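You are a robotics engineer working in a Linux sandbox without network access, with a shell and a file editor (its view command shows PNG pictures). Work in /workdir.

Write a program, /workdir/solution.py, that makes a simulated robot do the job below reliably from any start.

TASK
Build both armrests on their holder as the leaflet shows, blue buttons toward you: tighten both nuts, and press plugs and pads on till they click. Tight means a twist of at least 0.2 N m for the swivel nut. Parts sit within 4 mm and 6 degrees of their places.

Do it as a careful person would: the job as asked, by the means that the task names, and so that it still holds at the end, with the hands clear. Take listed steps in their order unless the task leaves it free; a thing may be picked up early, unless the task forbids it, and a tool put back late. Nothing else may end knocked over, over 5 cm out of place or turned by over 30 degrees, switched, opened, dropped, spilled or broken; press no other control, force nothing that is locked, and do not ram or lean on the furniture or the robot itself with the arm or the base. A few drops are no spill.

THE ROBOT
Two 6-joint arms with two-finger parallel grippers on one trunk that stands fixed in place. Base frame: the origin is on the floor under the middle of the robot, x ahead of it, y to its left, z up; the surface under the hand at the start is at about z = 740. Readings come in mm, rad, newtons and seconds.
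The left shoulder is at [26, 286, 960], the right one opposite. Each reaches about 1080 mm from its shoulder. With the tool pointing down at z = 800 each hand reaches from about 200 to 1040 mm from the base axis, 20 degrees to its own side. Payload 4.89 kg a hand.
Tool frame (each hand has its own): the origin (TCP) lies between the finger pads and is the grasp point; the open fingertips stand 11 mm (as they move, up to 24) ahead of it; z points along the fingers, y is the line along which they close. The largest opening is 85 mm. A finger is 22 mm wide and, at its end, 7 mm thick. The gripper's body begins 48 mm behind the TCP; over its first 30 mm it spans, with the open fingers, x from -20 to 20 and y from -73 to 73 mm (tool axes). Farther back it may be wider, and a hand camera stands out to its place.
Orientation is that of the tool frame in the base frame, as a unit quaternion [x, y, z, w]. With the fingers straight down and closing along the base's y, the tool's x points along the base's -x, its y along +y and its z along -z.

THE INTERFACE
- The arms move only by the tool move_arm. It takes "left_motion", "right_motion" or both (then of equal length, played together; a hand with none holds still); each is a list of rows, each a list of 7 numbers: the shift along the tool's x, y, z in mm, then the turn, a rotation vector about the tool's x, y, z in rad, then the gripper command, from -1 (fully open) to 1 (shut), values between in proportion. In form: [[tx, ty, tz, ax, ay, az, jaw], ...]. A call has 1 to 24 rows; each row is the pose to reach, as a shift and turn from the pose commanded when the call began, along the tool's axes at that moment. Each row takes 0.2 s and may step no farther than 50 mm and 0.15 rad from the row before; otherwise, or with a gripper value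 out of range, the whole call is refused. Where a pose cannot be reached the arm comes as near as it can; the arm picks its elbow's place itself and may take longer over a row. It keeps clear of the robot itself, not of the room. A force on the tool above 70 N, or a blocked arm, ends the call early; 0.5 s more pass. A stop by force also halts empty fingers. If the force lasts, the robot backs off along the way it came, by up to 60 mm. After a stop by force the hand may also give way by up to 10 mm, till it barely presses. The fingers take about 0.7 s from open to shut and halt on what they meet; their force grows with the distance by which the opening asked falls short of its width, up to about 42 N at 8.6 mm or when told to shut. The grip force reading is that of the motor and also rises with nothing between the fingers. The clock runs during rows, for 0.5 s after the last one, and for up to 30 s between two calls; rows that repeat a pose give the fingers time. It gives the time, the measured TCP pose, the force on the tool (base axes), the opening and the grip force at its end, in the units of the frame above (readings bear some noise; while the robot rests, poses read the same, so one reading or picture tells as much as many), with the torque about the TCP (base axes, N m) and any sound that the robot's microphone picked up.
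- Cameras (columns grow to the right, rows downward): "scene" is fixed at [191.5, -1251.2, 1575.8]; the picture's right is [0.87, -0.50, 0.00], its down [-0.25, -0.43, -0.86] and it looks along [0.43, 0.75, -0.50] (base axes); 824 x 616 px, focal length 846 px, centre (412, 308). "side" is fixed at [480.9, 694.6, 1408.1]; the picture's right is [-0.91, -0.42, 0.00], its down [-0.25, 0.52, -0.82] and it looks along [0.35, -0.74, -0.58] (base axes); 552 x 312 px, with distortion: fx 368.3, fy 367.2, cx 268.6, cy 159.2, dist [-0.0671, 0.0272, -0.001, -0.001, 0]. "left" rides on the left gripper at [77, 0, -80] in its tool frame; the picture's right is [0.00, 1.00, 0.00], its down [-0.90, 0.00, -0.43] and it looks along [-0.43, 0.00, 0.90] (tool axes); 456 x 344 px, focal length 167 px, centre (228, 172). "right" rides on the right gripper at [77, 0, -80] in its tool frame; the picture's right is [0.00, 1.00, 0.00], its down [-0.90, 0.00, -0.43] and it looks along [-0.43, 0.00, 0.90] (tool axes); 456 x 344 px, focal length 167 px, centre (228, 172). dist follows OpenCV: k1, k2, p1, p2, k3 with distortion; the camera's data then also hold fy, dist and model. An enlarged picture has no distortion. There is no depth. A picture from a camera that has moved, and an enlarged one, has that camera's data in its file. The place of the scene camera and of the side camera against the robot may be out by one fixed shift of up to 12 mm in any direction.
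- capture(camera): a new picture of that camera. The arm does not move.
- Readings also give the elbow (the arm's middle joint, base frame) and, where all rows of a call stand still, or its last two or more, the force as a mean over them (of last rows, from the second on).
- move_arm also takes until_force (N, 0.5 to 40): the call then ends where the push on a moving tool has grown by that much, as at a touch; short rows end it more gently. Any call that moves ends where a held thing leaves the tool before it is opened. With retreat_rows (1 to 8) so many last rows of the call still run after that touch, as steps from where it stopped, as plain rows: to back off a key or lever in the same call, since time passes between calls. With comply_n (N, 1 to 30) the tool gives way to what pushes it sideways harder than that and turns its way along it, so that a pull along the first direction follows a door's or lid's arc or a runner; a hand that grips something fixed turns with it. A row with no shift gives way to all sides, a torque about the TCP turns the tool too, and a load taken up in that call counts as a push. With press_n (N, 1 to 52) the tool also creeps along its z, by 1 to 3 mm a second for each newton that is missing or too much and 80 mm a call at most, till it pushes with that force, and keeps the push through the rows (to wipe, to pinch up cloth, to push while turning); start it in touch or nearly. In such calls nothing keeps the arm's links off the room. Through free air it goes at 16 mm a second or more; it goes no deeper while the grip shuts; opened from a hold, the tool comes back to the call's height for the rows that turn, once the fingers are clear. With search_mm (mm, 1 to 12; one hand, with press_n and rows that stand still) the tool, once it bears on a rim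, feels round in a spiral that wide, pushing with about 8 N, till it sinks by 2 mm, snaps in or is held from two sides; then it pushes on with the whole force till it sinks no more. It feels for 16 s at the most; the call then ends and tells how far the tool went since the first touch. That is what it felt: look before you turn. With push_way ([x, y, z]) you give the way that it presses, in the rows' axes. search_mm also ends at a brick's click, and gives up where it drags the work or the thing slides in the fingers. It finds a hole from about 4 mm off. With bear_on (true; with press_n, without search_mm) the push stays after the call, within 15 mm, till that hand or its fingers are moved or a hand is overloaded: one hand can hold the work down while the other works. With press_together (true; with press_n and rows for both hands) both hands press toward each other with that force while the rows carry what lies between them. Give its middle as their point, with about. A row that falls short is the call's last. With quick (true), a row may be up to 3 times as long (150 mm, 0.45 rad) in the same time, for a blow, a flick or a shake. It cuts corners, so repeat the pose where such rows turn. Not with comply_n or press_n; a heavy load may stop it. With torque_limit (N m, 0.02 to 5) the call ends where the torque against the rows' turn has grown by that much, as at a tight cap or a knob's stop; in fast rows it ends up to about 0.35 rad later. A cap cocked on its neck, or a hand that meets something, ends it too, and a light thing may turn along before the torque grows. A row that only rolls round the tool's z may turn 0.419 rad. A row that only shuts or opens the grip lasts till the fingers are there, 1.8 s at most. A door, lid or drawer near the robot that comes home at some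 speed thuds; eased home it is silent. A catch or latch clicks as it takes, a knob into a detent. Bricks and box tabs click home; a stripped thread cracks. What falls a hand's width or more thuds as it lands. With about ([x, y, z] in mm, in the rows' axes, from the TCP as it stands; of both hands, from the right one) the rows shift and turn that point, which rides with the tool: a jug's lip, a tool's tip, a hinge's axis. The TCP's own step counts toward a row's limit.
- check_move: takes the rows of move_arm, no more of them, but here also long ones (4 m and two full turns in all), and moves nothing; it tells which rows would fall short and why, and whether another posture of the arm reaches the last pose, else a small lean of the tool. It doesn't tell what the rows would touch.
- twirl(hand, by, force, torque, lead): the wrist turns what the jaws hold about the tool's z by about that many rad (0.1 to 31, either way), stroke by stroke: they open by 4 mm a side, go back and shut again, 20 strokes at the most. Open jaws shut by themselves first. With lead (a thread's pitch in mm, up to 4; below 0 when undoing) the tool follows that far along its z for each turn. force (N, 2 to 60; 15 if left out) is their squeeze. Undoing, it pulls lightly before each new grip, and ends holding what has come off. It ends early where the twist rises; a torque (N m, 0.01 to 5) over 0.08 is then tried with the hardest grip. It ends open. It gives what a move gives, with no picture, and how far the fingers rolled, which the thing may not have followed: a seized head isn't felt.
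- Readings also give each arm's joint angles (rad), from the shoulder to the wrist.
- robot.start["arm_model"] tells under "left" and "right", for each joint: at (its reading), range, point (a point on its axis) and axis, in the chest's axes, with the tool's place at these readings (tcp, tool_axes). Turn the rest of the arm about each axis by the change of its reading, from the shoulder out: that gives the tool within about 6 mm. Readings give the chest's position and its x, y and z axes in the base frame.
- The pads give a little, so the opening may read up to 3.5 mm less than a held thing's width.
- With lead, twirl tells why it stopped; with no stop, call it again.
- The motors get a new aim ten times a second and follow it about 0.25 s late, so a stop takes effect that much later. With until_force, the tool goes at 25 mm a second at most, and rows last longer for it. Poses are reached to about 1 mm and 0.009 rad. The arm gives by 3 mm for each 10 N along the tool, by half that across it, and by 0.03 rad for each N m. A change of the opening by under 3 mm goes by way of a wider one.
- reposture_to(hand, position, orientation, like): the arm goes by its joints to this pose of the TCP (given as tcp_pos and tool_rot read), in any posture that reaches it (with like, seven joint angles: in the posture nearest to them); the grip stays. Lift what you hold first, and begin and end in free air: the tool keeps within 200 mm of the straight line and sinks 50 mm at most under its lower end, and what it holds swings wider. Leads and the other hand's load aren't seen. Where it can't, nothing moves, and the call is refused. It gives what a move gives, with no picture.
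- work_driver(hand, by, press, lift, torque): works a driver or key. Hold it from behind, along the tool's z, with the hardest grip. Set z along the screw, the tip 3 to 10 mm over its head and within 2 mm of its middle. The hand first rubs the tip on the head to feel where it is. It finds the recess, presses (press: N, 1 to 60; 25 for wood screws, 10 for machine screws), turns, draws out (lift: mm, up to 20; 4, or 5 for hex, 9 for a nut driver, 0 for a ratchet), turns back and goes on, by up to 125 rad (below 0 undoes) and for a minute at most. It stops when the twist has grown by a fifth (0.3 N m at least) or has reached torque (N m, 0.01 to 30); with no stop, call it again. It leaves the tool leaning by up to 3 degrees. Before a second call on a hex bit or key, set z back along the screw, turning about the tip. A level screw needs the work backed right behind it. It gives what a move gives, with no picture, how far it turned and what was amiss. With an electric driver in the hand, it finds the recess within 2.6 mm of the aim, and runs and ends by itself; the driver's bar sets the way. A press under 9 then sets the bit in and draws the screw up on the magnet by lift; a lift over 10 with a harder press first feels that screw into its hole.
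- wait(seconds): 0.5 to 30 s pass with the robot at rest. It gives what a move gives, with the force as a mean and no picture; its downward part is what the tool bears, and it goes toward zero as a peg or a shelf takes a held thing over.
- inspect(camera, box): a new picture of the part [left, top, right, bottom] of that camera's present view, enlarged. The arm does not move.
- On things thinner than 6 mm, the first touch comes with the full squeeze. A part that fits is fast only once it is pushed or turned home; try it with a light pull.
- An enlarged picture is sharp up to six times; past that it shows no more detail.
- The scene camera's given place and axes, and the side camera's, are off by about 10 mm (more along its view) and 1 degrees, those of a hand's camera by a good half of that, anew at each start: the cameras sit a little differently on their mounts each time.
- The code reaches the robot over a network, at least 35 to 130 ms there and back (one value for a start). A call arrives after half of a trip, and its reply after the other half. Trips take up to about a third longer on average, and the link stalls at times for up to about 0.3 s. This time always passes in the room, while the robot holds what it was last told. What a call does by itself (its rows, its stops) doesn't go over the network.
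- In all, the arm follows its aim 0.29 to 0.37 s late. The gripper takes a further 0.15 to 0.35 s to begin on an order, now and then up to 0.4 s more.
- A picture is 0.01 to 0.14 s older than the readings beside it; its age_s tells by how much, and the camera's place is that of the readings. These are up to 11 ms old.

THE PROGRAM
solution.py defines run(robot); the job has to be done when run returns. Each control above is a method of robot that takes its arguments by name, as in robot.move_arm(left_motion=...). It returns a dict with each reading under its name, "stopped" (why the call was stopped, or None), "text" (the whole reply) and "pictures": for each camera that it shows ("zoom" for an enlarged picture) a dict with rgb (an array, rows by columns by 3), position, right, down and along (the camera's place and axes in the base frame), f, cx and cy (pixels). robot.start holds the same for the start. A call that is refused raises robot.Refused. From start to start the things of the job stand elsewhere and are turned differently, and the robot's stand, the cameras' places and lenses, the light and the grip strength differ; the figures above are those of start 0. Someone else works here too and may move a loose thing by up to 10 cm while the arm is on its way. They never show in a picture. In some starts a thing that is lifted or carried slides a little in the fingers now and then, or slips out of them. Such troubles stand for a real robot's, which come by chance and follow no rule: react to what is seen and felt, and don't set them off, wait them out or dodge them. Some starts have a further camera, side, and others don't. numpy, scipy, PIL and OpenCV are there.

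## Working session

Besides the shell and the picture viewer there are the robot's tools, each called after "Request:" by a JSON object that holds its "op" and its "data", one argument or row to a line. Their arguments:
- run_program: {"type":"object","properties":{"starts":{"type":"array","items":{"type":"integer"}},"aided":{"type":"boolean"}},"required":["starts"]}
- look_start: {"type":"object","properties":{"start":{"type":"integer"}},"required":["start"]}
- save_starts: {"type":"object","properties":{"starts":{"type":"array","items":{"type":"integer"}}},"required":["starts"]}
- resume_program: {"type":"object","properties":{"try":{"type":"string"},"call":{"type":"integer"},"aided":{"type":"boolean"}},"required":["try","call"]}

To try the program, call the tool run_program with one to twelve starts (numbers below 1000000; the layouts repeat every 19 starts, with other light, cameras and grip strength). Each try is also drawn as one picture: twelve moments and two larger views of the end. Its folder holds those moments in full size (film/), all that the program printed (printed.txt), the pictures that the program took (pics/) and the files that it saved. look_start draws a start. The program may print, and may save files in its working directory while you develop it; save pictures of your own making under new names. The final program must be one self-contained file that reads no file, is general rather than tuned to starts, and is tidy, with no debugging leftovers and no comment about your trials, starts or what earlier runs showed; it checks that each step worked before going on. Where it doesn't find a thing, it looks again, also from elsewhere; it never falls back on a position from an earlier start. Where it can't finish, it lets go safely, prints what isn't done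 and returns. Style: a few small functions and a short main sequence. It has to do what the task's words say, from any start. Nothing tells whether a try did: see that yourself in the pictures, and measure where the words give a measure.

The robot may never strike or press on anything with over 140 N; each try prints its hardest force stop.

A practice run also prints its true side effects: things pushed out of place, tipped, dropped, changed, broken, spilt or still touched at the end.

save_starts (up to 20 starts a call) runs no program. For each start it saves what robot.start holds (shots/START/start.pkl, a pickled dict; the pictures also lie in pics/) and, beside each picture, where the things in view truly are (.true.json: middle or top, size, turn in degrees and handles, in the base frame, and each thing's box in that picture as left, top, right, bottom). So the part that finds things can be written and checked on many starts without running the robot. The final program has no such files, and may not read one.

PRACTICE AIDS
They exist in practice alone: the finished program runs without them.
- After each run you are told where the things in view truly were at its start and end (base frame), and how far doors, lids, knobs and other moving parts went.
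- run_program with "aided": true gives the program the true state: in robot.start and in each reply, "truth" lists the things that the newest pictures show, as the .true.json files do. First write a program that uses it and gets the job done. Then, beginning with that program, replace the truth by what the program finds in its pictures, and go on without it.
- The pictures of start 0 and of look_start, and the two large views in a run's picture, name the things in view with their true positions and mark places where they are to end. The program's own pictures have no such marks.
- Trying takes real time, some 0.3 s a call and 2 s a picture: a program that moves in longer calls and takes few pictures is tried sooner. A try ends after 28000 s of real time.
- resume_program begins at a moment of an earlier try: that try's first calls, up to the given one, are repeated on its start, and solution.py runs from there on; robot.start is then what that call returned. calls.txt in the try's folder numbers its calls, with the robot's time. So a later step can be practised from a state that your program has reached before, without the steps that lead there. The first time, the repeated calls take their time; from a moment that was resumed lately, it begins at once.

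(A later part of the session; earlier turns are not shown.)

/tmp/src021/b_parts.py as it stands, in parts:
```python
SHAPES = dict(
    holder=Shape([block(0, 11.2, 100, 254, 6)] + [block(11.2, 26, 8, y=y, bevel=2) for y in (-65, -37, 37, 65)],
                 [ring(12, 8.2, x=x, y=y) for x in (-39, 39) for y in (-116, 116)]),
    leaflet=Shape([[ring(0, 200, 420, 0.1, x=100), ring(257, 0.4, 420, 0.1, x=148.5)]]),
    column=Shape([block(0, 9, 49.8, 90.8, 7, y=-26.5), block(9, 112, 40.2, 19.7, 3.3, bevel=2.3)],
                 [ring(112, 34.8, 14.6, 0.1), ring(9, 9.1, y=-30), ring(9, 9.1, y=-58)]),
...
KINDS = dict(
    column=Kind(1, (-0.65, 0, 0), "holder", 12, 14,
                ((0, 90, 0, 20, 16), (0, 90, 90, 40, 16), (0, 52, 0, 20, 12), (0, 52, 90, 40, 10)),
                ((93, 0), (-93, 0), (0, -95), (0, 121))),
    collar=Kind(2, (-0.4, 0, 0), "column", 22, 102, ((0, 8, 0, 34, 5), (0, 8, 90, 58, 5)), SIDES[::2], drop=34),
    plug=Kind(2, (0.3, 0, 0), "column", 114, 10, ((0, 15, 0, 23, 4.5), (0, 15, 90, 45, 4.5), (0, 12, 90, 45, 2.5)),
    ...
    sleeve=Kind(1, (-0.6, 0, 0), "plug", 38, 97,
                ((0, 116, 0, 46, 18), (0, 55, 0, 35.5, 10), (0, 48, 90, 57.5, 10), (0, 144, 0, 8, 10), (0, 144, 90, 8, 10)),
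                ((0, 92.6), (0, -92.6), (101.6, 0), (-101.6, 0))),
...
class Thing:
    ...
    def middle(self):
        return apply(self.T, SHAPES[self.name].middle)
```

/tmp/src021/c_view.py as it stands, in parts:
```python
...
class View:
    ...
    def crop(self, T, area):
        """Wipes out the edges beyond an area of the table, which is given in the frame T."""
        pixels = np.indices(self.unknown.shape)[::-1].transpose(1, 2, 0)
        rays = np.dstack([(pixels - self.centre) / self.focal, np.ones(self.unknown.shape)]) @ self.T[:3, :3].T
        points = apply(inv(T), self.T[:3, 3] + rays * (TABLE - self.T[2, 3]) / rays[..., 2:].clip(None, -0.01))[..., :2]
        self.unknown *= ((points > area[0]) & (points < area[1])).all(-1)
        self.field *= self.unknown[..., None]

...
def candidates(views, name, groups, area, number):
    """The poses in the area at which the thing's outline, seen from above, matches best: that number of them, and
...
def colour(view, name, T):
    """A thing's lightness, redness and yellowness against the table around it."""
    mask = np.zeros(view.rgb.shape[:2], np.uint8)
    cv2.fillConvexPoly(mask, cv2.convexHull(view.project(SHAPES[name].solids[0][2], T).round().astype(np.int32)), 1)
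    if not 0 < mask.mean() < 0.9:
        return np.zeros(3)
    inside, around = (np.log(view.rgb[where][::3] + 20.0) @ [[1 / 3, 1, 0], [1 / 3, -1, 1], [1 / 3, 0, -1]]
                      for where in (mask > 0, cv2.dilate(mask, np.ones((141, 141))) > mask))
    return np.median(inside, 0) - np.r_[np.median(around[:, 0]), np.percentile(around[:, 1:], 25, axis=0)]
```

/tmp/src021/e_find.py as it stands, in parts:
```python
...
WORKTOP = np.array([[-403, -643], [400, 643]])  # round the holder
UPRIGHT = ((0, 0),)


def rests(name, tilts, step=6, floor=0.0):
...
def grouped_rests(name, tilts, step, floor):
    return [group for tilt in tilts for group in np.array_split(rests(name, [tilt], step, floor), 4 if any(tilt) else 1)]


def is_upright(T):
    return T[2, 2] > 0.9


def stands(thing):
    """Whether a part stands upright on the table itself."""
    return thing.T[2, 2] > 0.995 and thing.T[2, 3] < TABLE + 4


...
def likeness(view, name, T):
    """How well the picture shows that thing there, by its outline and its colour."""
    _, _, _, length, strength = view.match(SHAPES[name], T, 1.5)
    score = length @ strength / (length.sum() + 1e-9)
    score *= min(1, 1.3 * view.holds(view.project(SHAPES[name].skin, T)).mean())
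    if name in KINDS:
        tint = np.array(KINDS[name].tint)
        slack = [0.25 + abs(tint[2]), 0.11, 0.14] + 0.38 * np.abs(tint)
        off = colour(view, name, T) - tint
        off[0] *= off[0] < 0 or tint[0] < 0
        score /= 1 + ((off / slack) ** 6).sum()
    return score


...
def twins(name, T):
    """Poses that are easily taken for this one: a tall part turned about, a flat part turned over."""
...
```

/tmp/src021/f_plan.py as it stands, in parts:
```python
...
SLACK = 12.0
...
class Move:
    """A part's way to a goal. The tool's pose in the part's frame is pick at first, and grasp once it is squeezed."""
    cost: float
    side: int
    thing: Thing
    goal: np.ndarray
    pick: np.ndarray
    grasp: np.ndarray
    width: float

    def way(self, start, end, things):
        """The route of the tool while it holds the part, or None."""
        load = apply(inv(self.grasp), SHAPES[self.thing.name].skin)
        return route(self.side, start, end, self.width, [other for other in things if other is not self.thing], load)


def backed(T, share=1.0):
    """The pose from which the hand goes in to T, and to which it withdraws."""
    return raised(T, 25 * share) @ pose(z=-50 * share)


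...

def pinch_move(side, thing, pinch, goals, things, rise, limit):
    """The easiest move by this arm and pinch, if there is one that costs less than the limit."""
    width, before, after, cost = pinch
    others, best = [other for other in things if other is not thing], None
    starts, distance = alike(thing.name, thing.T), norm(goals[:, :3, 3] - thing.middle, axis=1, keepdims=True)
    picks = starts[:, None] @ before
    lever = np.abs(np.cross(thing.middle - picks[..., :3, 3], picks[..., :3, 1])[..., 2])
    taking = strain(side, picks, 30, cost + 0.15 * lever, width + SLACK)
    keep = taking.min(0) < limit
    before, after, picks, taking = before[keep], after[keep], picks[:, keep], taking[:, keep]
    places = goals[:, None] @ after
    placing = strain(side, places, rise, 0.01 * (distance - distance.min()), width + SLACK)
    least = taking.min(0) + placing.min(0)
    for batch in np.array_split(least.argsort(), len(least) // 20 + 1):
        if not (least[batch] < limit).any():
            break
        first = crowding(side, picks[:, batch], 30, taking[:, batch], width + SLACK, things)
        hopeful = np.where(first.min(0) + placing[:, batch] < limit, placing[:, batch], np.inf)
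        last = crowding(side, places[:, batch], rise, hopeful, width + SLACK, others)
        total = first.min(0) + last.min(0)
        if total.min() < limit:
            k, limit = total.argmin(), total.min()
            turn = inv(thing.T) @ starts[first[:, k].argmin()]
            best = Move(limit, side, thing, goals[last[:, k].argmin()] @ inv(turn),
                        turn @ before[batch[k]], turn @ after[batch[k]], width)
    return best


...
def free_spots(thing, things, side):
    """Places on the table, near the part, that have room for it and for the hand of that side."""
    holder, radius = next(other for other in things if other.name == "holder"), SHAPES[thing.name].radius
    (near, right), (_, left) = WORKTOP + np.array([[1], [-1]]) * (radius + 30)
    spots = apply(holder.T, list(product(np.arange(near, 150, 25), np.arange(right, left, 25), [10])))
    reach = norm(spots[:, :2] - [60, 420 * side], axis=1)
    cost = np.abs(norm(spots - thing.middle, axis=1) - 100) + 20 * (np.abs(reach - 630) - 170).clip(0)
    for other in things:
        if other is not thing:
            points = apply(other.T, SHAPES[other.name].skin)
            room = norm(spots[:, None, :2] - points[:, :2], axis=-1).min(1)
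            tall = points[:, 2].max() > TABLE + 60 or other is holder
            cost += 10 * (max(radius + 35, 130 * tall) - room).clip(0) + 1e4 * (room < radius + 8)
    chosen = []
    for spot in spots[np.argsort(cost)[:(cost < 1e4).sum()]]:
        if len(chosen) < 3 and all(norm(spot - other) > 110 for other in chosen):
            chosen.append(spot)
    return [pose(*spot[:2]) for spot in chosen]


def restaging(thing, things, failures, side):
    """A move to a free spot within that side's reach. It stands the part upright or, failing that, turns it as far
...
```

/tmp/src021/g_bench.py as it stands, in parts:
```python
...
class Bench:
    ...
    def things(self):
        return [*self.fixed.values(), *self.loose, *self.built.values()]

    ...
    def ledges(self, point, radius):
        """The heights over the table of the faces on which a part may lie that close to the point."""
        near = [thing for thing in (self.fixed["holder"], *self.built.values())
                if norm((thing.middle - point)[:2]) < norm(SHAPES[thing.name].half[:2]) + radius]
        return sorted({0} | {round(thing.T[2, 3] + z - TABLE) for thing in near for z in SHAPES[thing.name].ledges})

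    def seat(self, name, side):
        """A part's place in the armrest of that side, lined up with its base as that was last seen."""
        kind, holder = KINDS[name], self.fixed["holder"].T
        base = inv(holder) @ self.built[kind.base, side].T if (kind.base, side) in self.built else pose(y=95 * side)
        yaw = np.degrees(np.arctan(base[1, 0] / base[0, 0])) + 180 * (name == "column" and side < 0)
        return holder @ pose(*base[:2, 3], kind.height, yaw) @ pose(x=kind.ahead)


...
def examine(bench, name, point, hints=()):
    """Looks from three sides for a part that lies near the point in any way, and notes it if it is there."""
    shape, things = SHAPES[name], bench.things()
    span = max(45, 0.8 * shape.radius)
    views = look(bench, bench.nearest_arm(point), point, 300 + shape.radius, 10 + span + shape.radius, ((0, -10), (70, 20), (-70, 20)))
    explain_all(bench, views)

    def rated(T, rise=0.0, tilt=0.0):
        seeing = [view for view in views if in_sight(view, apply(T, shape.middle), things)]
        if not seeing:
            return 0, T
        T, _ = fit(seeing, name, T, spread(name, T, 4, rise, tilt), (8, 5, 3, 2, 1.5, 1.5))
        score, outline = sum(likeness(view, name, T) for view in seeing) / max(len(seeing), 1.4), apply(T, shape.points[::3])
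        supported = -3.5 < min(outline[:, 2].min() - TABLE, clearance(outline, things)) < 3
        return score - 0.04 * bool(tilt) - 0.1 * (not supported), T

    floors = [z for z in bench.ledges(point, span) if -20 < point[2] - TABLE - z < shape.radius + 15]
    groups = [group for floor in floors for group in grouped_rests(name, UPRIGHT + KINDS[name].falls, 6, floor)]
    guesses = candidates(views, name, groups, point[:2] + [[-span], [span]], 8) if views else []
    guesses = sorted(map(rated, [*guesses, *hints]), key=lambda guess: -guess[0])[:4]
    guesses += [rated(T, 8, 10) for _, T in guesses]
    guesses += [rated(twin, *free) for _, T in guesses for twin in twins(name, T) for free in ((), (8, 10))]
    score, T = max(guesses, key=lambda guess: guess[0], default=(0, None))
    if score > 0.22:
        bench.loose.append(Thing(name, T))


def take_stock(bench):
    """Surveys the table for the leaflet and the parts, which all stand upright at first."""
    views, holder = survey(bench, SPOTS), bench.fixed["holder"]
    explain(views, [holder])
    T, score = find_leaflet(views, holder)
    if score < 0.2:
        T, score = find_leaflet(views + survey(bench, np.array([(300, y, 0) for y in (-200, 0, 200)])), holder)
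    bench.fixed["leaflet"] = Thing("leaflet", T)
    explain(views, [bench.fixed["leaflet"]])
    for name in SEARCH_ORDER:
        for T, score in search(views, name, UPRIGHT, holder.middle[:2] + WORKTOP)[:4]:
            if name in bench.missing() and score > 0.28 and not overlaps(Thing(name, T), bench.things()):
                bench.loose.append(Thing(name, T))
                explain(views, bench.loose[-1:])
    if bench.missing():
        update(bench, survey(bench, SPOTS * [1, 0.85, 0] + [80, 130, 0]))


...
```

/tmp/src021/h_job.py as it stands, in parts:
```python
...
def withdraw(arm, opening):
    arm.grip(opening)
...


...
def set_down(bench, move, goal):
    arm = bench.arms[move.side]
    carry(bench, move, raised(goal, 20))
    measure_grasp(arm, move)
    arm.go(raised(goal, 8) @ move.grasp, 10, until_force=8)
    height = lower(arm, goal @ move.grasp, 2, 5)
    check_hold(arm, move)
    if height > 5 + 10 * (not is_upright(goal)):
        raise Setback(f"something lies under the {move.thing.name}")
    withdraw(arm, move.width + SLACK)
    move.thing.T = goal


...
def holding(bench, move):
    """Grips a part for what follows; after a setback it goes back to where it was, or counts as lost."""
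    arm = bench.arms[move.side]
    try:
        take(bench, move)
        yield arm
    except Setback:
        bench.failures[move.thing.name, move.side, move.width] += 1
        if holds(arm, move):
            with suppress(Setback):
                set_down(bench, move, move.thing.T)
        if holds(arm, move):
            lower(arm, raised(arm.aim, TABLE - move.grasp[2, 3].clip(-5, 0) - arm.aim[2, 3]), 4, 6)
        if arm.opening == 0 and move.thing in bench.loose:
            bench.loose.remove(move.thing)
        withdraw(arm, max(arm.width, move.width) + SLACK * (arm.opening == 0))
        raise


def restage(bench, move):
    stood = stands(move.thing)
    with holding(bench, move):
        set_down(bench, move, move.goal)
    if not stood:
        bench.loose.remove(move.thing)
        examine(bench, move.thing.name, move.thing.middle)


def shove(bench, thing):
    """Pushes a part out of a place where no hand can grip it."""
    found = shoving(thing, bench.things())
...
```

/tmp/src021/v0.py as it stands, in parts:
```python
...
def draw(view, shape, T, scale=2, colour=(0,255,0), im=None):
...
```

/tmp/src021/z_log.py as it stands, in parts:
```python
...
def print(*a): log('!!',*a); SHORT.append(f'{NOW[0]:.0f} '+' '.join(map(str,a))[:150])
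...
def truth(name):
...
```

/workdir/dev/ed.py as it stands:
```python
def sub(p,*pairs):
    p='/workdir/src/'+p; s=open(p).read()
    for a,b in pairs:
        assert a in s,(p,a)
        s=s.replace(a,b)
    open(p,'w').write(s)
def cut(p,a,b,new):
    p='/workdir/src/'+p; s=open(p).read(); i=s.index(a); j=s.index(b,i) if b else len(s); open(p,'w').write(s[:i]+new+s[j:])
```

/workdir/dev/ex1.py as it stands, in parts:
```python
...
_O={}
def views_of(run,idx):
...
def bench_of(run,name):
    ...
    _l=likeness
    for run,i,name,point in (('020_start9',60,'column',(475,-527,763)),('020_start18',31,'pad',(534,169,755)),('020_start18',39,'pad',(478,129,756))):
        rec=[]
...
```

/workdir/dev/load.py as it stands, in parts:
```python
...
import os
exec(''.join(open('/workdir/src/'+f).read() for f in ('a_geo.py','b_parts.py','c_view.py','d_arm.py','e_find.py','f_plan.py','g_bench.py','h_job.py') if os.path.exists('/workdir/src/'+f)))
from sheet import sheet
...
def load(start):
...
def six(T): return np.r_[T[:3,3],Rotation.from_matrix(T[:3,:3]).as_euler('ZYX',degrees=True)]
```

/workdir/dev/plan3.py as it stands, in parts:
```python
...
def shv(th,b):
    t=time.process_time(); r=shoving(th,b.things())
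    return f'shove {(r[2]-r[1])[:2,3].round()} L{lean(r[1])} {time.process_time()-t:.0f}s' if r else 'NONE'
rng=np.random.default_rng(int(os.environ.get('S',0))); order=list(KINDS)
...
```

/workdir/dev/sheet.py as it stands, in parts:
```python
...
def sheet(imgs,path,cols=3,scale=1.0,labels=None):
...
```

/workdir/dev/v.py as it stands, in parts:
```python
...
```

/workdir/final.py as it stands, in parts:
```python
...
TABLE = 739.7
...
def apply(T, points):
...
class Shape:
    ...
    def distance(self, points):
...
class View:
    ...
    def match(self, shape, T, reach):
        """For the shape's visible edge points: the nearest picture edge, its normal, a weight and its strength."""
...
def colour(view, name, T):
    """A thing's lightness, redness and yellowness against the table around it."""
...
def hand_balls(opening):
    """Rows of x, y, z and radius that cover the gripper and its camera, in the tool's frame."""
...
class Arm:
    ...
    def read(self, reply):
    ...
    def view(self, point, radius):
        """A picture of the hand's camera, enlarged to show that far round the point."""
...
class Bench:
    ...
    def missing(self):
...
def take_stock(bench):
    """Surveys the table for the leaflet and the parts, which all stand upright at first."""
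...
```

```bash
cd /workdir; grep -n "DROP\|examine\|search latch\|!!" runs/021_start127/log.txt | cut -c1-230 | tail -32
```

```text
153:1034#415     search latch (37,) [([687.0, -250.0, 791.0], 0.06), ([770.0, -139.0, 785.0], 0.02), ([765.0, -174.0, 785.0], 0.01)]
154:1034#415     search latch (124,) [([769.0, -26.0, 878.0], 0.01), ([765.0, -157.0, 872.0], 0.01), ([770.0, -0.0, 878.0], 0.01)]
155:1034#415     search latch (161,) [([734.0, 41.0, 909.0], 0.01), ([754.0, 6.0, 909.0], 0.01), ([766.0, -14.0, 909.0], 0.01)]
157:1077#431   examine 117 disc [889. 499. 743.] [(array([889.2, 498.9, 739.7,   6. ,   0. ,   0. ]), array([889., 499., 743.]))] cpu 195 [([889.0, 500.0, 744.0], [40.0, 40.0, 8.0]), ([540.0, -161.0, 744.0], [40.0, 40.0, 8.0])]
158:1097#439   examine 120 nut [ 698. -339.  747.] [(array([ 698.9, -339. ,  738.5,   84. ,   -0.1,   -0.7]), array([ 699., -339.,  745.]))] cpu 201 [([615.0, 113.0, 747.0], [26.0, 26.0, 14.0])]
159:1117#446   examine 123 plate [ 874. -283.  748.] [(array([ 874.1, -283.1,  738.5, -177.6,    0.4,    0.5]), array([ 874., -283.,  748.]))] cpu 208 [([626.0, 199.0, 749.0], [48.0, 150.0, 19.0]), ([874.0, -283.0, 749.0], [48.0, 
160:1117#446     search latch (0,) [([776.0, 113.0, 748.0], 0.02), ([769.0, -62.0, 748.0], 0.01), ([669.0, 202.0, 754.0], 0.01)]
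161:1117#446     search latch (12,) [([801.0, 205.0, 760.0], 0.18), ([790.0, 218.0, 760.0], 0.01), ([667.0, 210.0, 760.0], 0.01)]
162:1117#446     search latch (21,) [([817.0, 175.0, 769.0], 0.16), ([822.0, 215.0, 769.0], 0.14), ([781.0, 205.0, 769.0], 0.01)]
163:1117#446     search latch (37,) [([809.0, 195.0, 791.0], 0.16), ([876.0, 36.0, 785.0], 0.06), ([680.0, 199.0, 785.0], 0.01)]
164:1117#446     search latch (124,) [([785.0, 126.0, 872.0], 0.17), ([768.0, 81.0, 872.0], 0.04), ([798.0, 88.0, 878.0], 0.04)]
165:1117#446     search latch (161,) [([763.0, 81.0, 909.0], 0.14), ([712.0, -63.0, 909.0], 0.01), ([783.0, 86.0, 909.0], 0.01)]
167:1177#478     search latch (0,) [([820.0, 177.0, 748.0], 0.2), ([801.0, 169.0, 754.0], 0.19), ([819.0, 158.0, 754.0], 0.09)]
169:1235#510     search latch (0,) [([786.0, 0.0, 748.0], 0.05), ([790.0, 220.0, 748.0], 0.01), ([588.0, 207.0, 748.0], 0.01)]
171:1299#542     search latch (0,) [([778.0, -168.0, 748.0], 0.01), ([678.0, 351.0, 748.0], 0.01), ([915.0, 372.0, 748.0], 0.01)]
173:1330#551     search latch (0,) [([675.0, -236.0, 748.0], 0.1), ([784.0, 3.0, 748.0], 0.03), ([782.0, -161.0, 748.0], 0.01)]
174:1330#551     search latch (12,) [([679.0, -238.0, 760.0], 0.06), ([780.0, -163.0, 760.0], 0.01), ([784.0, -180.0, 760.0], 0.01)]
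175:1330#551     search latch (21,) [([682.0, -246.0, 775.0], 0.05), ([674.0, -231.0, 769.0], 0.03), ([779.0, -160.0, 769.0], 0.01)]
176:1330#551     search latch (37,) [([688.0, -250.0, 791.0], 0.03), ([770.0, -147.0, 785.0], 0.02), ([783.0, -137.0, 785.0], 0.01)]
177:1330#551     search latch (124,) [([769.0, -26.0, 878.0], 0.01), ([722.0, 38.0, 878.0], 0.01), ([739.0, -93.0, 872.0], 0.0)]
178:1330#551     search latch (161,) [([780.0, -22.0, 909.0], 0.01), ([750.0, 36.0, 915.0], 0.01), ([760.0, -141.0, 909.0], 0.01)]
180:1371#567   examine 179 disc [889. 499. 743.] [(array([889.3, 499.1, 739.7,   6. ,   0. ,   0. ]), array([889., 499., 743.]))] cpu 263 [([889.0, 500.0, 744.0], [40.0, 40.0, 8.0]), ([540.0, -161.0, 744.0], [40.0, 40.0, 8.0])]
181:1390#575   examine 182 nut [ 699. -339.  745.] [(array([ 698.9, -339.1,  738.5,   84. ,   -0.1,   -0.7]), array([ 699., -339.,  745.]))] cpu 266 [([615.0, 113.0, 747.0], [26.0, 26.0, 14.0])]
182:1407#582   examine 185 plate [ 874. -283.  748.] [(array([ 874.2, -283.1,  738.3, -177.5,    0.3,    0.3]), array([ 874., -283.,  748.]))] cpu 272 [([626.0, 199.0, 749.0], [48.0, 150.0, 19.0]), ([874.0, -283.0, 749.0], [48.0, 
183:1407#582     search latch (0,) [([776.0, 114.0, 748.0], 0.02), ([669.0, 202.0, 754.0], 0.01), ([763.0, 184.0, 748.0], 0.01)]
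184:1407#582     search latch (12,) [([802.0, 207.0, 760.0], 0.17), ([790.0, 218.0, 760.0], 0.01), ([667.0, 210.0, 760.0], 0.01)]
185:1407#582     search latch (21,) [([818.0, 174.0, 769.0], 0.18), ([801.0, 205.0, 769.0], 0.18), ([788.0, 216.0, 769.0], 0.01)]
186:1407#582     search latch (37,) [([885.0, 66.0, 791.0], 0.24), ([809.0, 196.0, 791.0], 0.15), ([676.0, 216.0, 785.0], 0.01)]
187:1436#590   examine 188 latch [885.  66. 791.] [] cpu 277 [([767.0, 87.0, 911.0], [16.0, 16.0, 27.0]), ([764.0, -106.0, 903.0], [16.0, 16.0, 27.0])]
188:1436#590     search latch (124,) [([784.0, 125.0, 872.0], 0.15), ([798.0, 88.0, 878.0], 0.06), ([768.0, 81.0, 872.0], 0.03)]
189:1436#590     search latch (161,) [([768.0, 93.0, 909.0], 0.14), ([713.0, -65.0, 909.0], 0.01)]
191:1436#590 !! Stopped: a latch is not to be found. Not done: left latch, right disc, left disc, right plate, left plate, right spacer, left spacer, right nut, left nut, right pad, left pad
```

```bash
cd /workdir; export OMP_NUM_THREADS=1 OPENBLAS_NUM_THREADS=1; sed -n 135,150p runs/021_start127/log.txt | cut -c1-250; python dev/v.py 021_start127 100:109 -c3
```

```text
914#364   inspected latch 
914#364 == latch 1 cpu 176
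914#364 put_on latch arm1 cost 11 w16 L0/0 from [672.5 360.7 739.7  37.2   0.    0. ] to [764.1  83.5 892.7   0.5   0.    0. ]
924#367   close 96 [ 0.4 -0.3  0.   0. ] 0.41
932#370   took w 15.7 33.1
938#372 ==== DROP latch [764.6  83.3 921.8   0.5   0.1   0.3]
948#378 !! Looking again: the latch is not in the fingers.
956#382   seen 97 latch [764.   83.4 898.4  -0.2] 0.07
956#382   seen 98 latch [764.   83.4 898.4  -0.2] 0.19
970#389   seen 99 latch [764.6  83.8 898.2  -2.2] 0.03
970#389   seen 100 latch [764.6  83.8 898.2  -2.2] 0.09
970#389   seen 101 latch [764.6  83.8 898.2  -2.2] 0.15
984#396   examine 102 latch [764.  84. 903.] [] cpu 180 [([767.0, 87.0, 911.0], [16.0, 16.0, 27.0]), ([764.0, -106.0, 903.0], [16.0, 16.0, 27.0])]
1016#407     search latch (0,) [([668.0, -230.0, 748.0], 0.06), ([1008.0, 313.0, 748.0], 0.01), ([773.0, -170.0, 748.0], 0.01)]
1016#407 update 105 4 () missing ['latch'] cpu 185
1034#415     search latch (0,) [([666.0, -236.0, 748.0], 0.09), ([777.0, -168.0, 748.0], 0.01)]
```

View /workdir/pics/a.png

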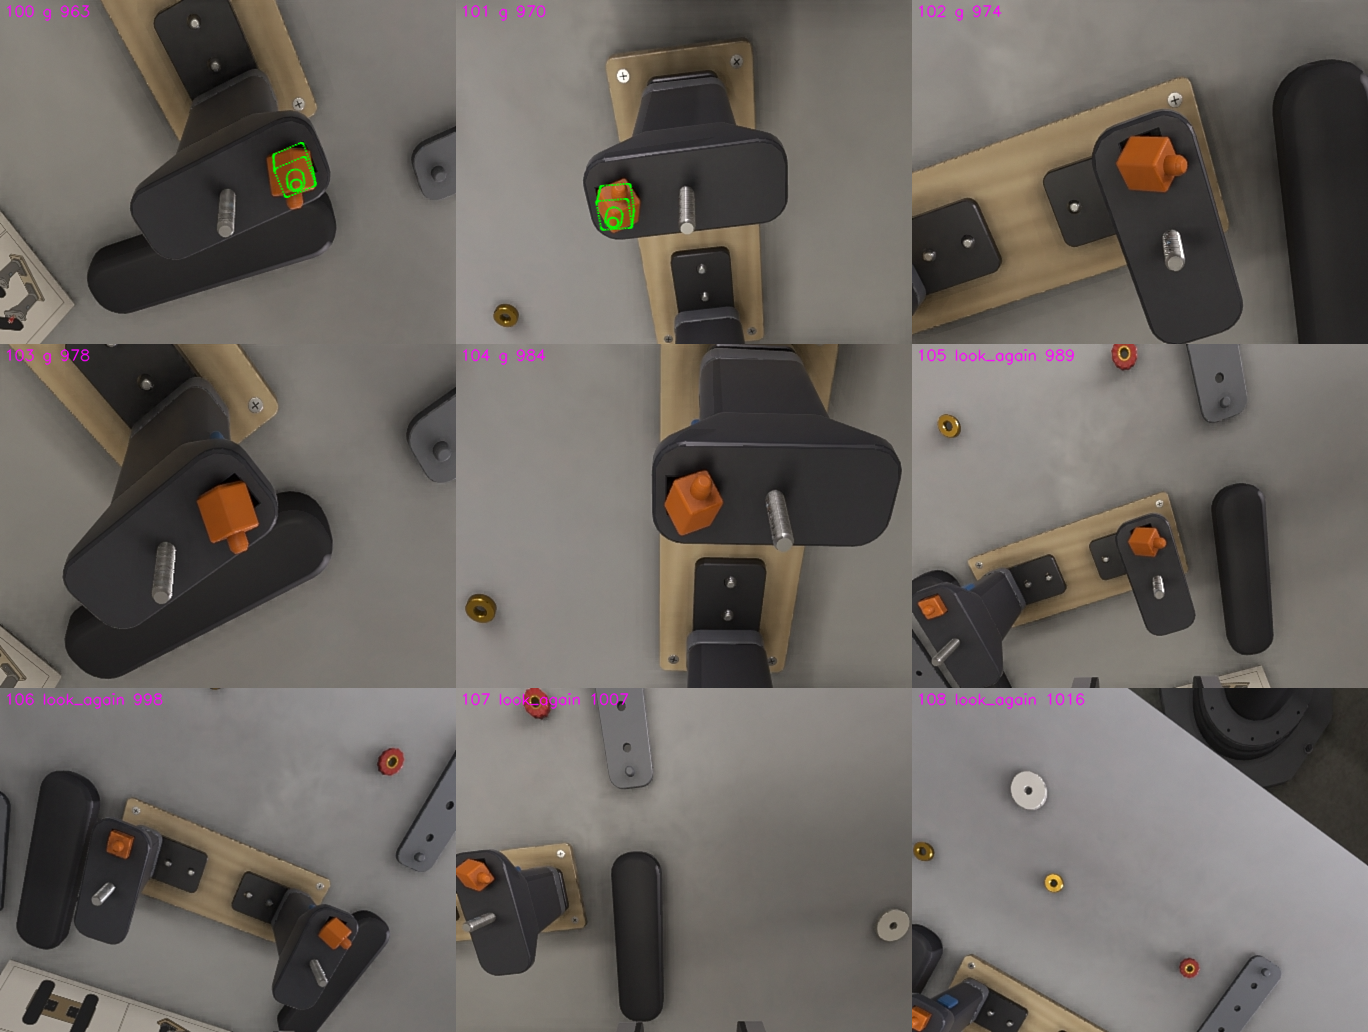

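```bash
cd /workdir; export OMP_NUM_THREADS=1 OPENBLAS_NUM_THREADS=1; python - <<'E'
exec(open('dev/ed.py').read())
sub('b_parts.py',("(0, 48, 90, 57.5, 10)","(0, 30, 90, 57.5, 10)"))
sub('c_view.py',('''        """Wipes out the edges beyond an area of the table, which is given in the frame T."""''','''        """Wipes out the rim of the table, whose area is given in the frame T, and what lies well beyond it."""'''),
('''        self.unknown *= ((points > area[0]) & (points < area[1])).all(-1)
''','''        beyond = np.maximum(area[0] - points, points - area[1]).max(-1)
        self.unknown *= (beyond < 0) | ((beyond > 16) & (beyond < 75))
'''))
sub('e_find.py',("UPRIGHT = ((0, 0),)\n","UPRIGHT = ((0, 0),)\nLEANING = (0, 30), (0, 60), (30, 0), (60, 0), (35, 35), (0, 150), (30, 180), (0, 120)\n"))
sub('f_plan.py',
('''    width: float

    def way''','''    width: float

    def __post_init__(self):
        self.label = self.thing.name, self.side, self.width

    def way'''),
('''def pinch_move(''','''def snags(name, goal, tool, opening):
    """Whether the fingers would catch on a part, set down at the goal, as they withdraw."""
    tips = hand_balls(round(opening))
    passed = [apply(inv(goal) @ backed(tool, share), tips[tips[:, 3] < 15, :3]) for share in (0.3, 0.55, 0.8)]
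    return SHAPES[name].distance(np.concatenate(passed)).min() < 2.5


def pinch_move('''),
('''        total = first.min(0) + last.min(0)
''','''        for g, k in np.argwhere(first.min(0) + last < limit) if not is_upright(thing.T) else ():
            last[g, k] += np.inf if snags(thing.name, goals[g], places[g, batch[k]], width + SLACK) else 0
        total = first.min(0) + last.min(0)
'''),
("(radius + 30)\n","(1.6 * radius + 30)\n"))
cut('g_bench.py','''    floors = [z for z in bench.ledges''','''def take_stock''','''    def best(tilts, hints, *free):
        groups = [group for floor in floors for group in grouped_rests(name, tilts, 6, floor)]
        guesses = candidates(views, name, groups, point[:2] + [[-span], [span]], 8) if views else []
        guesses = sorted((rated(T, *free) for T in [*guesses, *hints]), key=lambda guess: -guess[0])[:4]
        guesses += [rated(T, 8, 10) for _, T in guesses]
        guesses += [rated(twin, *free) for _, T in guesses for twin in twins(name, T) for free in ((), (8, 10))]
        return max(guesses, key=lambda guess: guess[0], default=(0, None))

    floors = [z for z in bench.ledges(point, span) if -25 < point[2] - TABLE - z < shape.radius + 15]
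    score, T = best(UPRIGHT + KINDS[name].falls, hints)
    if score < 0.27:
        score, T = max((score, T), best(LEANING, (), 8, 15), key=lambda guess: guess[0])
    if score > 0.22:
        bench.loose.append(Thing(name, T))


''')
sub('h_job.py',("bench.failures[move.thing.name, move.side, move.width] += 1","bench.failures[move.label] += 1"),
('''        examine(bench, move.thing.name, move.thing.middle)


def shove''','''        examine(bench, move.thing.name, move.thing.middle)
        bench.failures[move.label] += not all(map(stands, bench.loose[-1:]))


def shove'''),
('''    if height > 5 + 10 * (not is_upright(goal)):''','''    if height > (5 if stands(move.thing) and is_upright(goal) else 15):'''))
E
bash mk.sh; cat dev/load.py; cat > dev/ex2.py <<'E'
__name__='x'; exec(open('/workdir/dev/ex1.py').read())
order=list(KINDS)
def rep(run,i,name,point,step=None):
    global look
    look=lambda *a,**k: views_of(run,range(i,i+3))
    b=bench_of(run,name)
    for n in order[:order.index(step)] if step else []:
        for s in (1,-1): b.built[n,s]=Thing(n,b.seat(n,s))
    t=time.process_time(); examine(b,name,np.array(point,float)); print(run,i,name,[(six(t.T),t.middle.round()) for t in b.loose],f'{time.process_time()-t:.0f}s',flush=True); return b
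if len(sys.argv)==1:
    b=rep('021_start127',102,'latch',(764,84,903),'latch')
    if b.loose:
        m=restaging(b.loose[0],b.things(),Counter(),1); print(m and (m.cost,m.width,six(m.thing.T@m.pick),six(m.goal)))
    rep('021_start127',188,'latch',(885,66,791),'latch')
    rep('021_start130',226,'sleeve',(408,-378,764),'sleeve')
    rep('021_start130',193,'sleeve',(576,163,821),'sleeve')
    rep('021_start130',132,'sleeve',(667,-107,888),'sleeve')
    rep('021_start130',114,'sleeve',(800,-156,859),'sleeve')
    rep('020_start9',60,'column',(475,-527,763));rep('020_start18',31,'pad',(534,169,755));rep('020_start18',39,'pad',(478,129,756))
E
python dev/ex2.py
```

```text
1413 ../final.py
import sys,pickle,time,glob,json; sys.path.insert(0,'/workdir/dev')
import os
exec(''.join(open('/workdir/src/'+f).read() for f in ('a_geo.py','b_parts.py','c_view.py','d_arm.py','e_find.py','f_plan.py','g_bench.py','h_job.py') if os.path.exists('/workdir/src/'+f)))
from sheet import sheet
np.set_printoptions(precision=1,suppress=True,linewidth=170)
def load(start):
    O=pickle.load(open(glob.glob(f'/workdir/runs/01[23]_start{start}/views.pkl')[0],'rb')); E=O[-1]
    return [View(p,E[p['arm']]) for p in O if p['tag']=='survey'],E,O
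def truth(start):
    out=[]
    for t in json.load(open(f'/workdir/shots/{start%19}/pics/000_scene.true.json'))['things']:
        n=t['name'].split()[-1]
        out.append((n,pose(*t['centre'][:2],TABLE,t['yaw']-90)@pose(0,26.6) if n=='column' else pose(*t['centre'][:2],TABLE,t['yaw']+90)))
    return out
def draw(view, name, T, scale=1, colour=(0,255,0), im=None):
    shape=SHAPES[name]
    if im is None: im = cv2.resize(view.rgb, None, fx=scale, fy=scale, interpolation=cv2.INTER_CUBIC)
    uv=view.project(shape.points[shape.visible((inv(T)@view.T)[:3,3])],T)
    for u in (uv[view.holds(uv)] + 0.5) * scale - 0.5:
        cv2.circle(im, (int(u[0] * 16), int(u[1] * 16)), 6, colour, -1, cv2.LINE_AA, 4)
    return im
def six(T): return np.r_[T[:3,3],Rotation.from_matrix(T[:3,:3]).as_euler('ZYX',degrees=True)]
021_start127 102 latch [] 7s
021_start127 188 latch [] 5s
021_start130 226 sleeve [] 17s
021_start130 193 sleeve [] 16s
021_start130 132 sleeve [] 0s
021_start130 114 sleeve [] 37s
020_start9 60 column [(array([ 494.8, -585.8,  765.5,   83.3,  -87. ,  180. ]), array([ 475., -527.,  763.]))] 5s
020_start18 31 pad [(array([534.6, 169.4, 771.2,  17.4,   0. , 180. ]), array([535., 169., 755.]))] 5s
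020_start18 39 pad [(array([478.7, 129.3, 771.2,  30.8,   0. , 180. ]), array([479., 129., 755.]))] 4s
```

```bash
cd /workdir; export OMP_NUM_THREADS=1 OPENBLAS_NUM_THREADS=1; cat > dev/ex3.py <<'E'
import sys; A=sys.argv[1:]; sys.argv.append('x'); exec(open('/workdir/dev/ex2.py').read())
_l=likeness; ims=[]
def dbg(*a):
    global likeness
    rec=[]
    def likeness(view,name,T):
        r=_l(view,name,T); _,_,_,l,s=view.match(SHAPES[name],T,1.5); rec.append((T,r,l@s/l.sum(),view,colour(view,name,T))); return r
    b=rep(*a); G={}
    for r in rec: G.setdefault(id(r[0]),[]).append(r)
    R=sorted(G.values(),key=lambda g:-np.mean([x[2] for x in g])); seen=[]
    for g in R:
        if any(norm(g[0][0]-T)<1 for T in seen): continue
        seen.append(g[0][0])
        if len(seen)<5: print('  ',six(g[0][0]),[round(float(x[1]),2) for x in g],[round(float(x[2]),2) for x in g],[x[4].round(2).tolist() for x in g])
    for x in R[0]: ims.append(draw(x[3],a[2],x[0],im=(x[3].rgb*(0.5+0.5*x[3].unknown[...,None])).astype(np.uint8)))
if A==['1']:
    dbg('021_start127',102,'latch',(764,84,903),'latch')
    dbg('021_start130',226,'sleeve',(408,-378,764),'sleeve')
    sheet(ims,'/workdir/pics/a.png',3,1,['']*len(ims))
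E
python dev/ex3.py 1
```

```text
021_start127 102 latch [] 6s
   [764.3  76.2 904.3 129.3  44.2  43.8] [0.16, 0.13, 0.31] [0.34, 0.5, 0.41] [[0.05, 0.55, 0.73], [0.33, 0.56, 0.77], [-0.1, 0.54, 0.67]]
   [769.   93.  914.1   3.2  31.6 124.2] [0.13, 0.1, 0.38] [0.29, 0.43, 0.48] [[0.05, 0.55, 0.73], [0.33, 0.56, 0.78], [-0.11, 0.54, 0.66]]
   [760.5  83.1 921.2 158.7  30.5 171.9] [0.08, 0.07, 0.1] [0.19, 0.27, 0.13] [[0.09, 0.55, 0.74], [0.31, 0.56, 0.77], [-0.23, 0.54, 0.66]]
   [760.5  83.1 921.2  72.8  -6.9 149.2] [0.08, 0.07, 0.1] [0.19, 0.27, 0.13] [[0.09, 0.55, 0.74], [0.31, 0.56, 0.77], [-0.23, 0.54, 0.66]]
021_start130 226 sleeve [] 23s
   [ 369.4 -446.3  756.3  -29.2   -1.3  -87.4] [0.22, 0.1, 0.3] [0.35, 0.34, 0.31] [[-0.16, 0.0, -0.04], [-0.05, -0.0, -0.04], [-0.33, 0.0, -0.05]]
   [ 369.4 -446.4  756.2  151.    -1.4   86.9] [0.22, 0.1, 0.29] [0.35, 0.33, 0.3] [[-0.16, 0.0, -0.04], [-0.05, -0.0, -0.04], [-0.33, 0.0, -0.05]]
   [ 368.8 -448.2  767.9  -28.8    0.   -92.6] [0.21, 0.11, 0.15] [0.34, 0.34, 0.16] [[-0.16, 0.0, -0.04], [-0.06, -0.0, -0.04], [-0.33, 0.0, -0.04]]
   [ 368.8 -448.1  767.9  151.2    0.    92.6] [0.21, 0.11, 0.13] [0.34, 0.34, 0.14] [[-0.16, 0.0, -0.04], [-0.06, -0.0, -0.04], [-0.33, 0.0, -0.05]]
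```

View /workdir/pics/a.png

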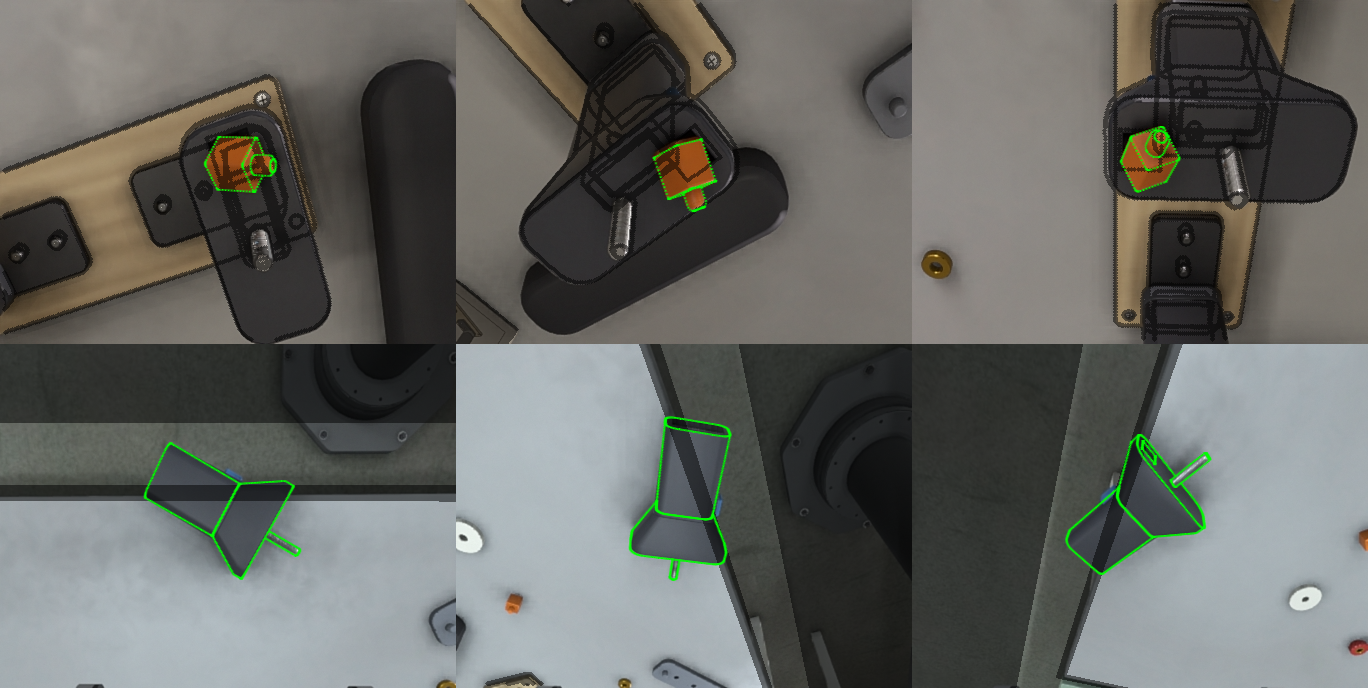

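```bash
cd /workdir; export OMP_NUM_THREADS=1 OPENBLAS_NUM_THREADS=1; python - <<'E'
exec(open('dev/ed.py').read())
sub('c_view.py',('''    return np.median(inside, 0) - np.r_''','''    around = around[around[:, 0] > np.percentile(around[:, 0], 92) - 0.45]
    return np.median(inside, 0) - np.r_'''))
E
python dev/ex3.py 1; ls dev; grep -l take_stock dev/*.py
```

```text
021_start127 102 latch [] 7s
   [764.3  76.2 904.3 129.3  44.2  43.8] [0.21, 0.22, 0.36] [0.34, 0.5, 0.41] [[-0.34, 0.54, 0.7], [-0.32, 0.55, 0.73], [-0.44, 0.54, 0.64]]
   [769.   93.  914.1   3.2  31.6 124.2] [0.18, 0.18, 0.43] [0.29, 0.43, 0.48] [[-0.34, 0.54, 0.7], [-0.32, 0.55, 0.74], [-0.44, 0.54, 0.63]]
   [760.5  83.1 921.2 158.7  30.5 171.9] [0.11, 0.12, 0.11] [0.19, 0.27, 0.13] [[-0.36, 0.54, 0.71], [-0.34, 0.55, 0.73], [-0.5, 0.54, 0.63]]
   [760.5  83.1 921.2  72.8  -6.9 149.2] [0.11, 0.12, 0.11] [0.19, 0.27, 0.13] [[-0.36, 0.54, 0.71], [-0.34, 0.55, 0.73], [-0.5, 0.54, 0.63]]
021_start130 226 sleeve [(array([ 369.4, -446.3,  756.3,  -29.2,   -1.3,  -87.4]), array([ 409., -376.,  760.]))] 9s
   [ 369.4 -446.3  756.3  -29.2   -1.3  -87.4] [0.35, 0.34, 0.31] [0.35, 0.34, 0.31] [[-0.6, 0.0, -0.04], [-0.6, -0.0, -0.04], [-0.72, 0.0, -0.05]]
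   [ 369.4 -446.4  756.2  151.    -1.4   86.9] [0.35, 0.33, 0.3] [0.35, 0.33, 0.3] [[-0.6, 0.0, -0.04], [-0.6, -0.0, -0.04], [-0.72, 0.0, -0.05]]
   [ 368.8 -448.2  767.9  -28.8    0.   -92.6] [0.34, 0.34, 0.16] [0.34, 0.34, 0.16] [[-0.6, 0.0, -0.04], [-0.61, -0.0, -0.04], [-0.72, 0.0, -0.04]]
   [ 368.8 -448.1  767.9  151.2    0.    92.6] [0.34, 0.34, 0.14] [0.34, 0.34, 0.14] [[-0.6, 0.0, -0.04], [-0.6, -0.0, -0.04], [-0.72, 0.0, -0.05]]
allv.py
ba0.py
base0.py
cal0.py
cal1.py
cal2.py
cam.py
col.py
ed.py
ex1.py
ex2.py
ex3.py
find1.py
fix0r.npy
flip1.py
found0.pkl
found1.pkl
found10.pkl
found11.pkl
found12.pkl
found13.pkl
found14.pkl
found15.pkl
found16.pkl
found17.pkl
found18.pkl
found2.pkl
found3.pkl
found4.pkl
found5.pkl
found6.pkl
found7.pkl
found8.pkl
found9.pkl
held.py
held2.py
lay.py
leaf.py
leaf2.py
load.py
log.sh
m0r.npy
m1r.npy
o1.py
o2.py
orth0.py
plan1.py
plan2.py
plan3.py
q.py
seat1.py
shapefit.py
shapefit2.py
sheet.py
showpics.py
table1.py
th.py
top.py
v.py
vis.py
dev/table1.py
```

```bash
cd /workdir; export OMP_NUM_THREADS=1 OPENBLAS_NUM_THREADS=1; python - <<'E'
exec(open('dev/ed.py').read())
sub('e_find.py',('''        off = colour(view, name, T) - tint
''','''        seen = colour(view, name, T)
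        off = seen - tint * np.r_[1, [np.clip(seen[1:] @ tint[1:] / (tint[1:] @ tint[1:] + 0.01), 1, 1.4)] * 2]
'''))
E
python dev/ex2.py; cat dev/table1.py | head -30; ls runs | tr '\n' ' '
```

```text
021_start127 102 latch [(array([764.3,  76.2, 904.3, 129.3,  44.2,  43.8]), array([767.,  88., 912.]))] 5s
(np.float64(47.84734104061497), 16, array([ 771.9,   97.3,  932.2,  102.2,   11.6, -163.5]), array([ 653. ,  202.6,  739.7, -180. ,    0. ,    0. ]))
021_start127 188 latch [] 7s
021_start130 226 sleeve [(array([ 369.4, -446.3,  756.3,  -29.2,   -1.3,  -87.4]), array([ 409., -376.,  760.]))] 7s
021_start130 193 sleeve [] 18s
021_start130 132 sleeve [] 0s
021_start130 114 sleeve [] 32s
020_start9 60 column [(array([ 494.8, -585.8,  765.5,   83.3,  -87. ,  180. ]), array([ 475., -527.,  763.]))] 5s
020_start18 31 pad [(array([534.6, 169.4, 771.2,  17.4,   0. , 180. ]), array([535., 169., 755.]))] 4s
020_start18 39 pad [(array([ 478.7,  129.3,  771.2, -149.2,    0. ,  180. ]), array([479., 129., 755.]))] 5s
exec(open('/workdir/dev/load.py').read())
ims=[];lab=[]
for s in (13,17,18,9,5,1):
    O=pickle.load(open(f'/workdir/runs/020_start{s}/views.pkl','rb'))
    L=[l for l in open(f'/workdir/runs/020_start{s}/log.txt') if ' cal ' in l][-1]
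    h=np.array(L.split('[')[1].split(']')[0].split(),float); H=pose(*h)
    vs=[View(p,p['mount']) for p in O if p['tag']=='take_stock' or p['tag']=='g' and 40<p['t']<110][:40]
    cell=3; X,Y=np.meshgrid(np.arange(520,-520,-cell),np.arange(800,-800,-cell),indexing='ij')
    G=apply(H,np.dstack([X,Y,0*X])); tot=np.zeros((*X.shape,3)); cnt=np.zeros(X.shape)+1e-3
    for v in vs:
        px=v.project(G).astype(np.float32); ins=v.holds(px); tot+=cv2.remap(v.rgb,px,None,cv2.INTER_LINEAR)*ins[...,None]; cnt+=ins
    im=(tot/cnt[...,None]).astype(np.uint8); g=im.mean(2)
    d=np.abs(np.diff(np.median(g[:,60:-60],1))); i=len(d)-60+d[-60:].argmax()
    e=np.abs(np.diff(np.median(g[130:300],0))); 
    print(s,h,len(vs),'near',X[i,0],'left',Y[0,e[15:70].argmax()+15],'right',Y[0,len(e)-70+e[-70:-15].argmax()])
    ims.append(im); lab.append(str(s))
sheet(ims,'/workdir/pics/a.png',3,1,lab)
002_start0 003_start0 005_start0 006_start0 007_start0 008_start0 009_start0 010_start0 011_start19 011_start38 012_start57 012_start58 012_start59 012_start60 012_start61 012_start62 012_start63 012_start64 012_start65 012_start66 013_start67 013_start68 013_start69 013_start70 013_start71 013_start72 013_start73 013_start74 013_start75 014_start19 014_start38 014_start76 014_start95 015_start19 016_start19 017_start19 018_start19 018_start21 019_start100 019_start101 019_start102 019_start103 019_start104 019_start105 019_start106 019_start107 019_start111 019_start96 019_start98 019_start99 020_start1 020_start13 020_start14 020_start15 020_start17 020_start18 020_start2 020_start3 020_start4 020_start5 020_start6 020_start9 021_start116 021_start117 021_start119 021_start122 021_start123 021_start125 021_start127 021_start128 021_start129 021_start130 021_start131 021_start132 
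```

```bash
cd /workdir; export OMP_NUM_THREADS=1 OPENBLAS_NUM_THREADS=1; cat > dev/stock1.py <<'E'
import sys; A=sys.argv[1:]; __name__='x'; exec(open('/workdir/dev/ex1.py').read())
for run in A:
    views_of(run,[]); O=_O[run]; idx=[i for i,p in enumerate(O) if p['tag']=='take_stock'][:15]
    b=bench_of(run,''); del b.fixed['leaflet']
    survey=lambda *a: views_of(run,idx); update=lambda *a: print('  UPDATE')
    sc={}; _s=globals().setdefault('_search',search)
    def search(views,name,*a):
        r=_s(views,name,*a); sc[name]=[round(float(s),2) for _,s in r[:3]]; return r
    take_stock(b); tr=truth(int(run.split('start')[1]))
    err=[min([norm((t.T-T)[:2,3]) for n,T in tr if n==t.name] or [0]) for t in b.loose]
    print(run,len(idx),b.missing(),'maxerr',round(max(err),1),'min2',min((v[1],k) for k,v in sc.items()),'max3',max((v[2],k) for k,v in sc.items() if len(v)>2),flush=True)
E
(python dev/stock1.py $(ls runs | grep "^021\|^019_start9") > /tmp/s1.txt 2>&1 &  python dev/stock1.py $(ls runs | grep "^020\|^019_start10[0-3]") > /tmp/s2.txt 2>&1; wait); cat /tmp/s1.txt /tmp/s2.txt
```

```text
Traceback (most recent call last):
  File "/workdir/dev/stock1.py", line 9, in <module>
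    take_stock(b); tr=truth(int(run.split('start')[1]))
    ~~~~~~~~~~^^^
  File "<string>", line 987, in take_stock
  File "<string>", line 635, in find_leaflet
ValueError: max() iterable argument is empty
Traceback (most recent call last):
  File "/workdir/dev/stock1.py", line 9, in <module>
    take_stock(b); tr=truth(int(run.split('start')[1]))
    ~~~~~~~~~~^^^
  File "<string>", line 987, in take_stock
  File "<string>", line 635, in find_leaflet
ValueError: max() iterable argument is empty
```

```bash
cd /workdir; export OMP_NUM_THREADS=1 OPENBLAS_NUM_THREADS=1; python -c "
import pickle
for r in ('021_start127','019_start96','020_start1'):
    O=pickle.load(open(f'runs/{r}/views.pkl','rb')); print([(p['tag'],round(p['t']),round(p['f'])) for p in O[:30]])"
```

```text
[('run', 6, 370), ('g', 10, 366), ('g', 14, 403), ('g', 18, 405), ('g', 22, 387), ('g', 25, 646), ('g', 39, 370), ('g', 43, 403), ('g', 47, 404), ('g', 50, 388), ('g', 54, 645), ('take_stock', 64, 375), ('take_stock', 67, 376), ('take_stock', 69, 376), ('take_stock', 72, 378), ('take_stock', 74, 374), ('take_stock', 77, 376), ('take_stock', 80, 376), ('take_stock', 82, 377), ('take_stock', 85, 376), ('take_stock', 95, 376), ('take_stock', 97, 376), ('take_stock', 100, 375), ('take_stock', 103, 375), ('take_stock', 106, 375), ('take_stock', 108, 375), ('take_stock', 146, 376), ('take_stock', 148, 376), ('take_stock', 150, 375), ('take_stock', 153, 376)]
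[('run', 6, 370), ('g', 9, 367), ('g', 13, 404), ('g', 16, 404), ('g', 20, 389), ('g', 24, 646), ('g', 34, 367), ('g', 37, 405), ('g', 41, 406), ('g', 45, 389), ('g', 48, 646), ('run', 56, 377), ('run', 59, 377), ('run', 61, 377), ('run', 64, 375), ('run', 65, 374), ('run', 68, 377), ('run', 71, 374), ('run', 73, 377), ('run', 75, 376), ('run', 86, 373), ('run', 87, 377), ('run', 90, 372), ('run', 93, 374), ('run', 96, 376), ('run', 98, 376), ('g', 136, 246), ('g', 151, 167), ('g', 177, 248), ('g', 192, 167)]
[('_run', 6, 369), ('g', 9, 368), ('g', 13, 404), ('g', 17, 404), ('g', 20, 388), ('g', 24, 646), ('g', 37, 367), ('g', 41, 404), ('g', 45, 404), ('g', 49, 388), ('g', 52, 647), ('take_stock', 64, 375), ('take_stock', 66, 376), ('take_stock', 68, 376), ('take_stock', 71, 375), ('take_stock', 73, 376), ('take_stock', 76, 373), ('take_stock', 79, 377), ('take_stock', 81, 375), ('take_stock', 83, 376), ('take_stock', 94, 375), ('take_stock', 96, 375), ('take_stock', 98, 376), ('take_stock', 101, 376), ('take_stock', 104, 375), ('take_stock', 106, 375), ('g', 140, 739), ('look_again', 161, 376), ('look_again', 163, 375), ('look_again', 166, 375)]
```

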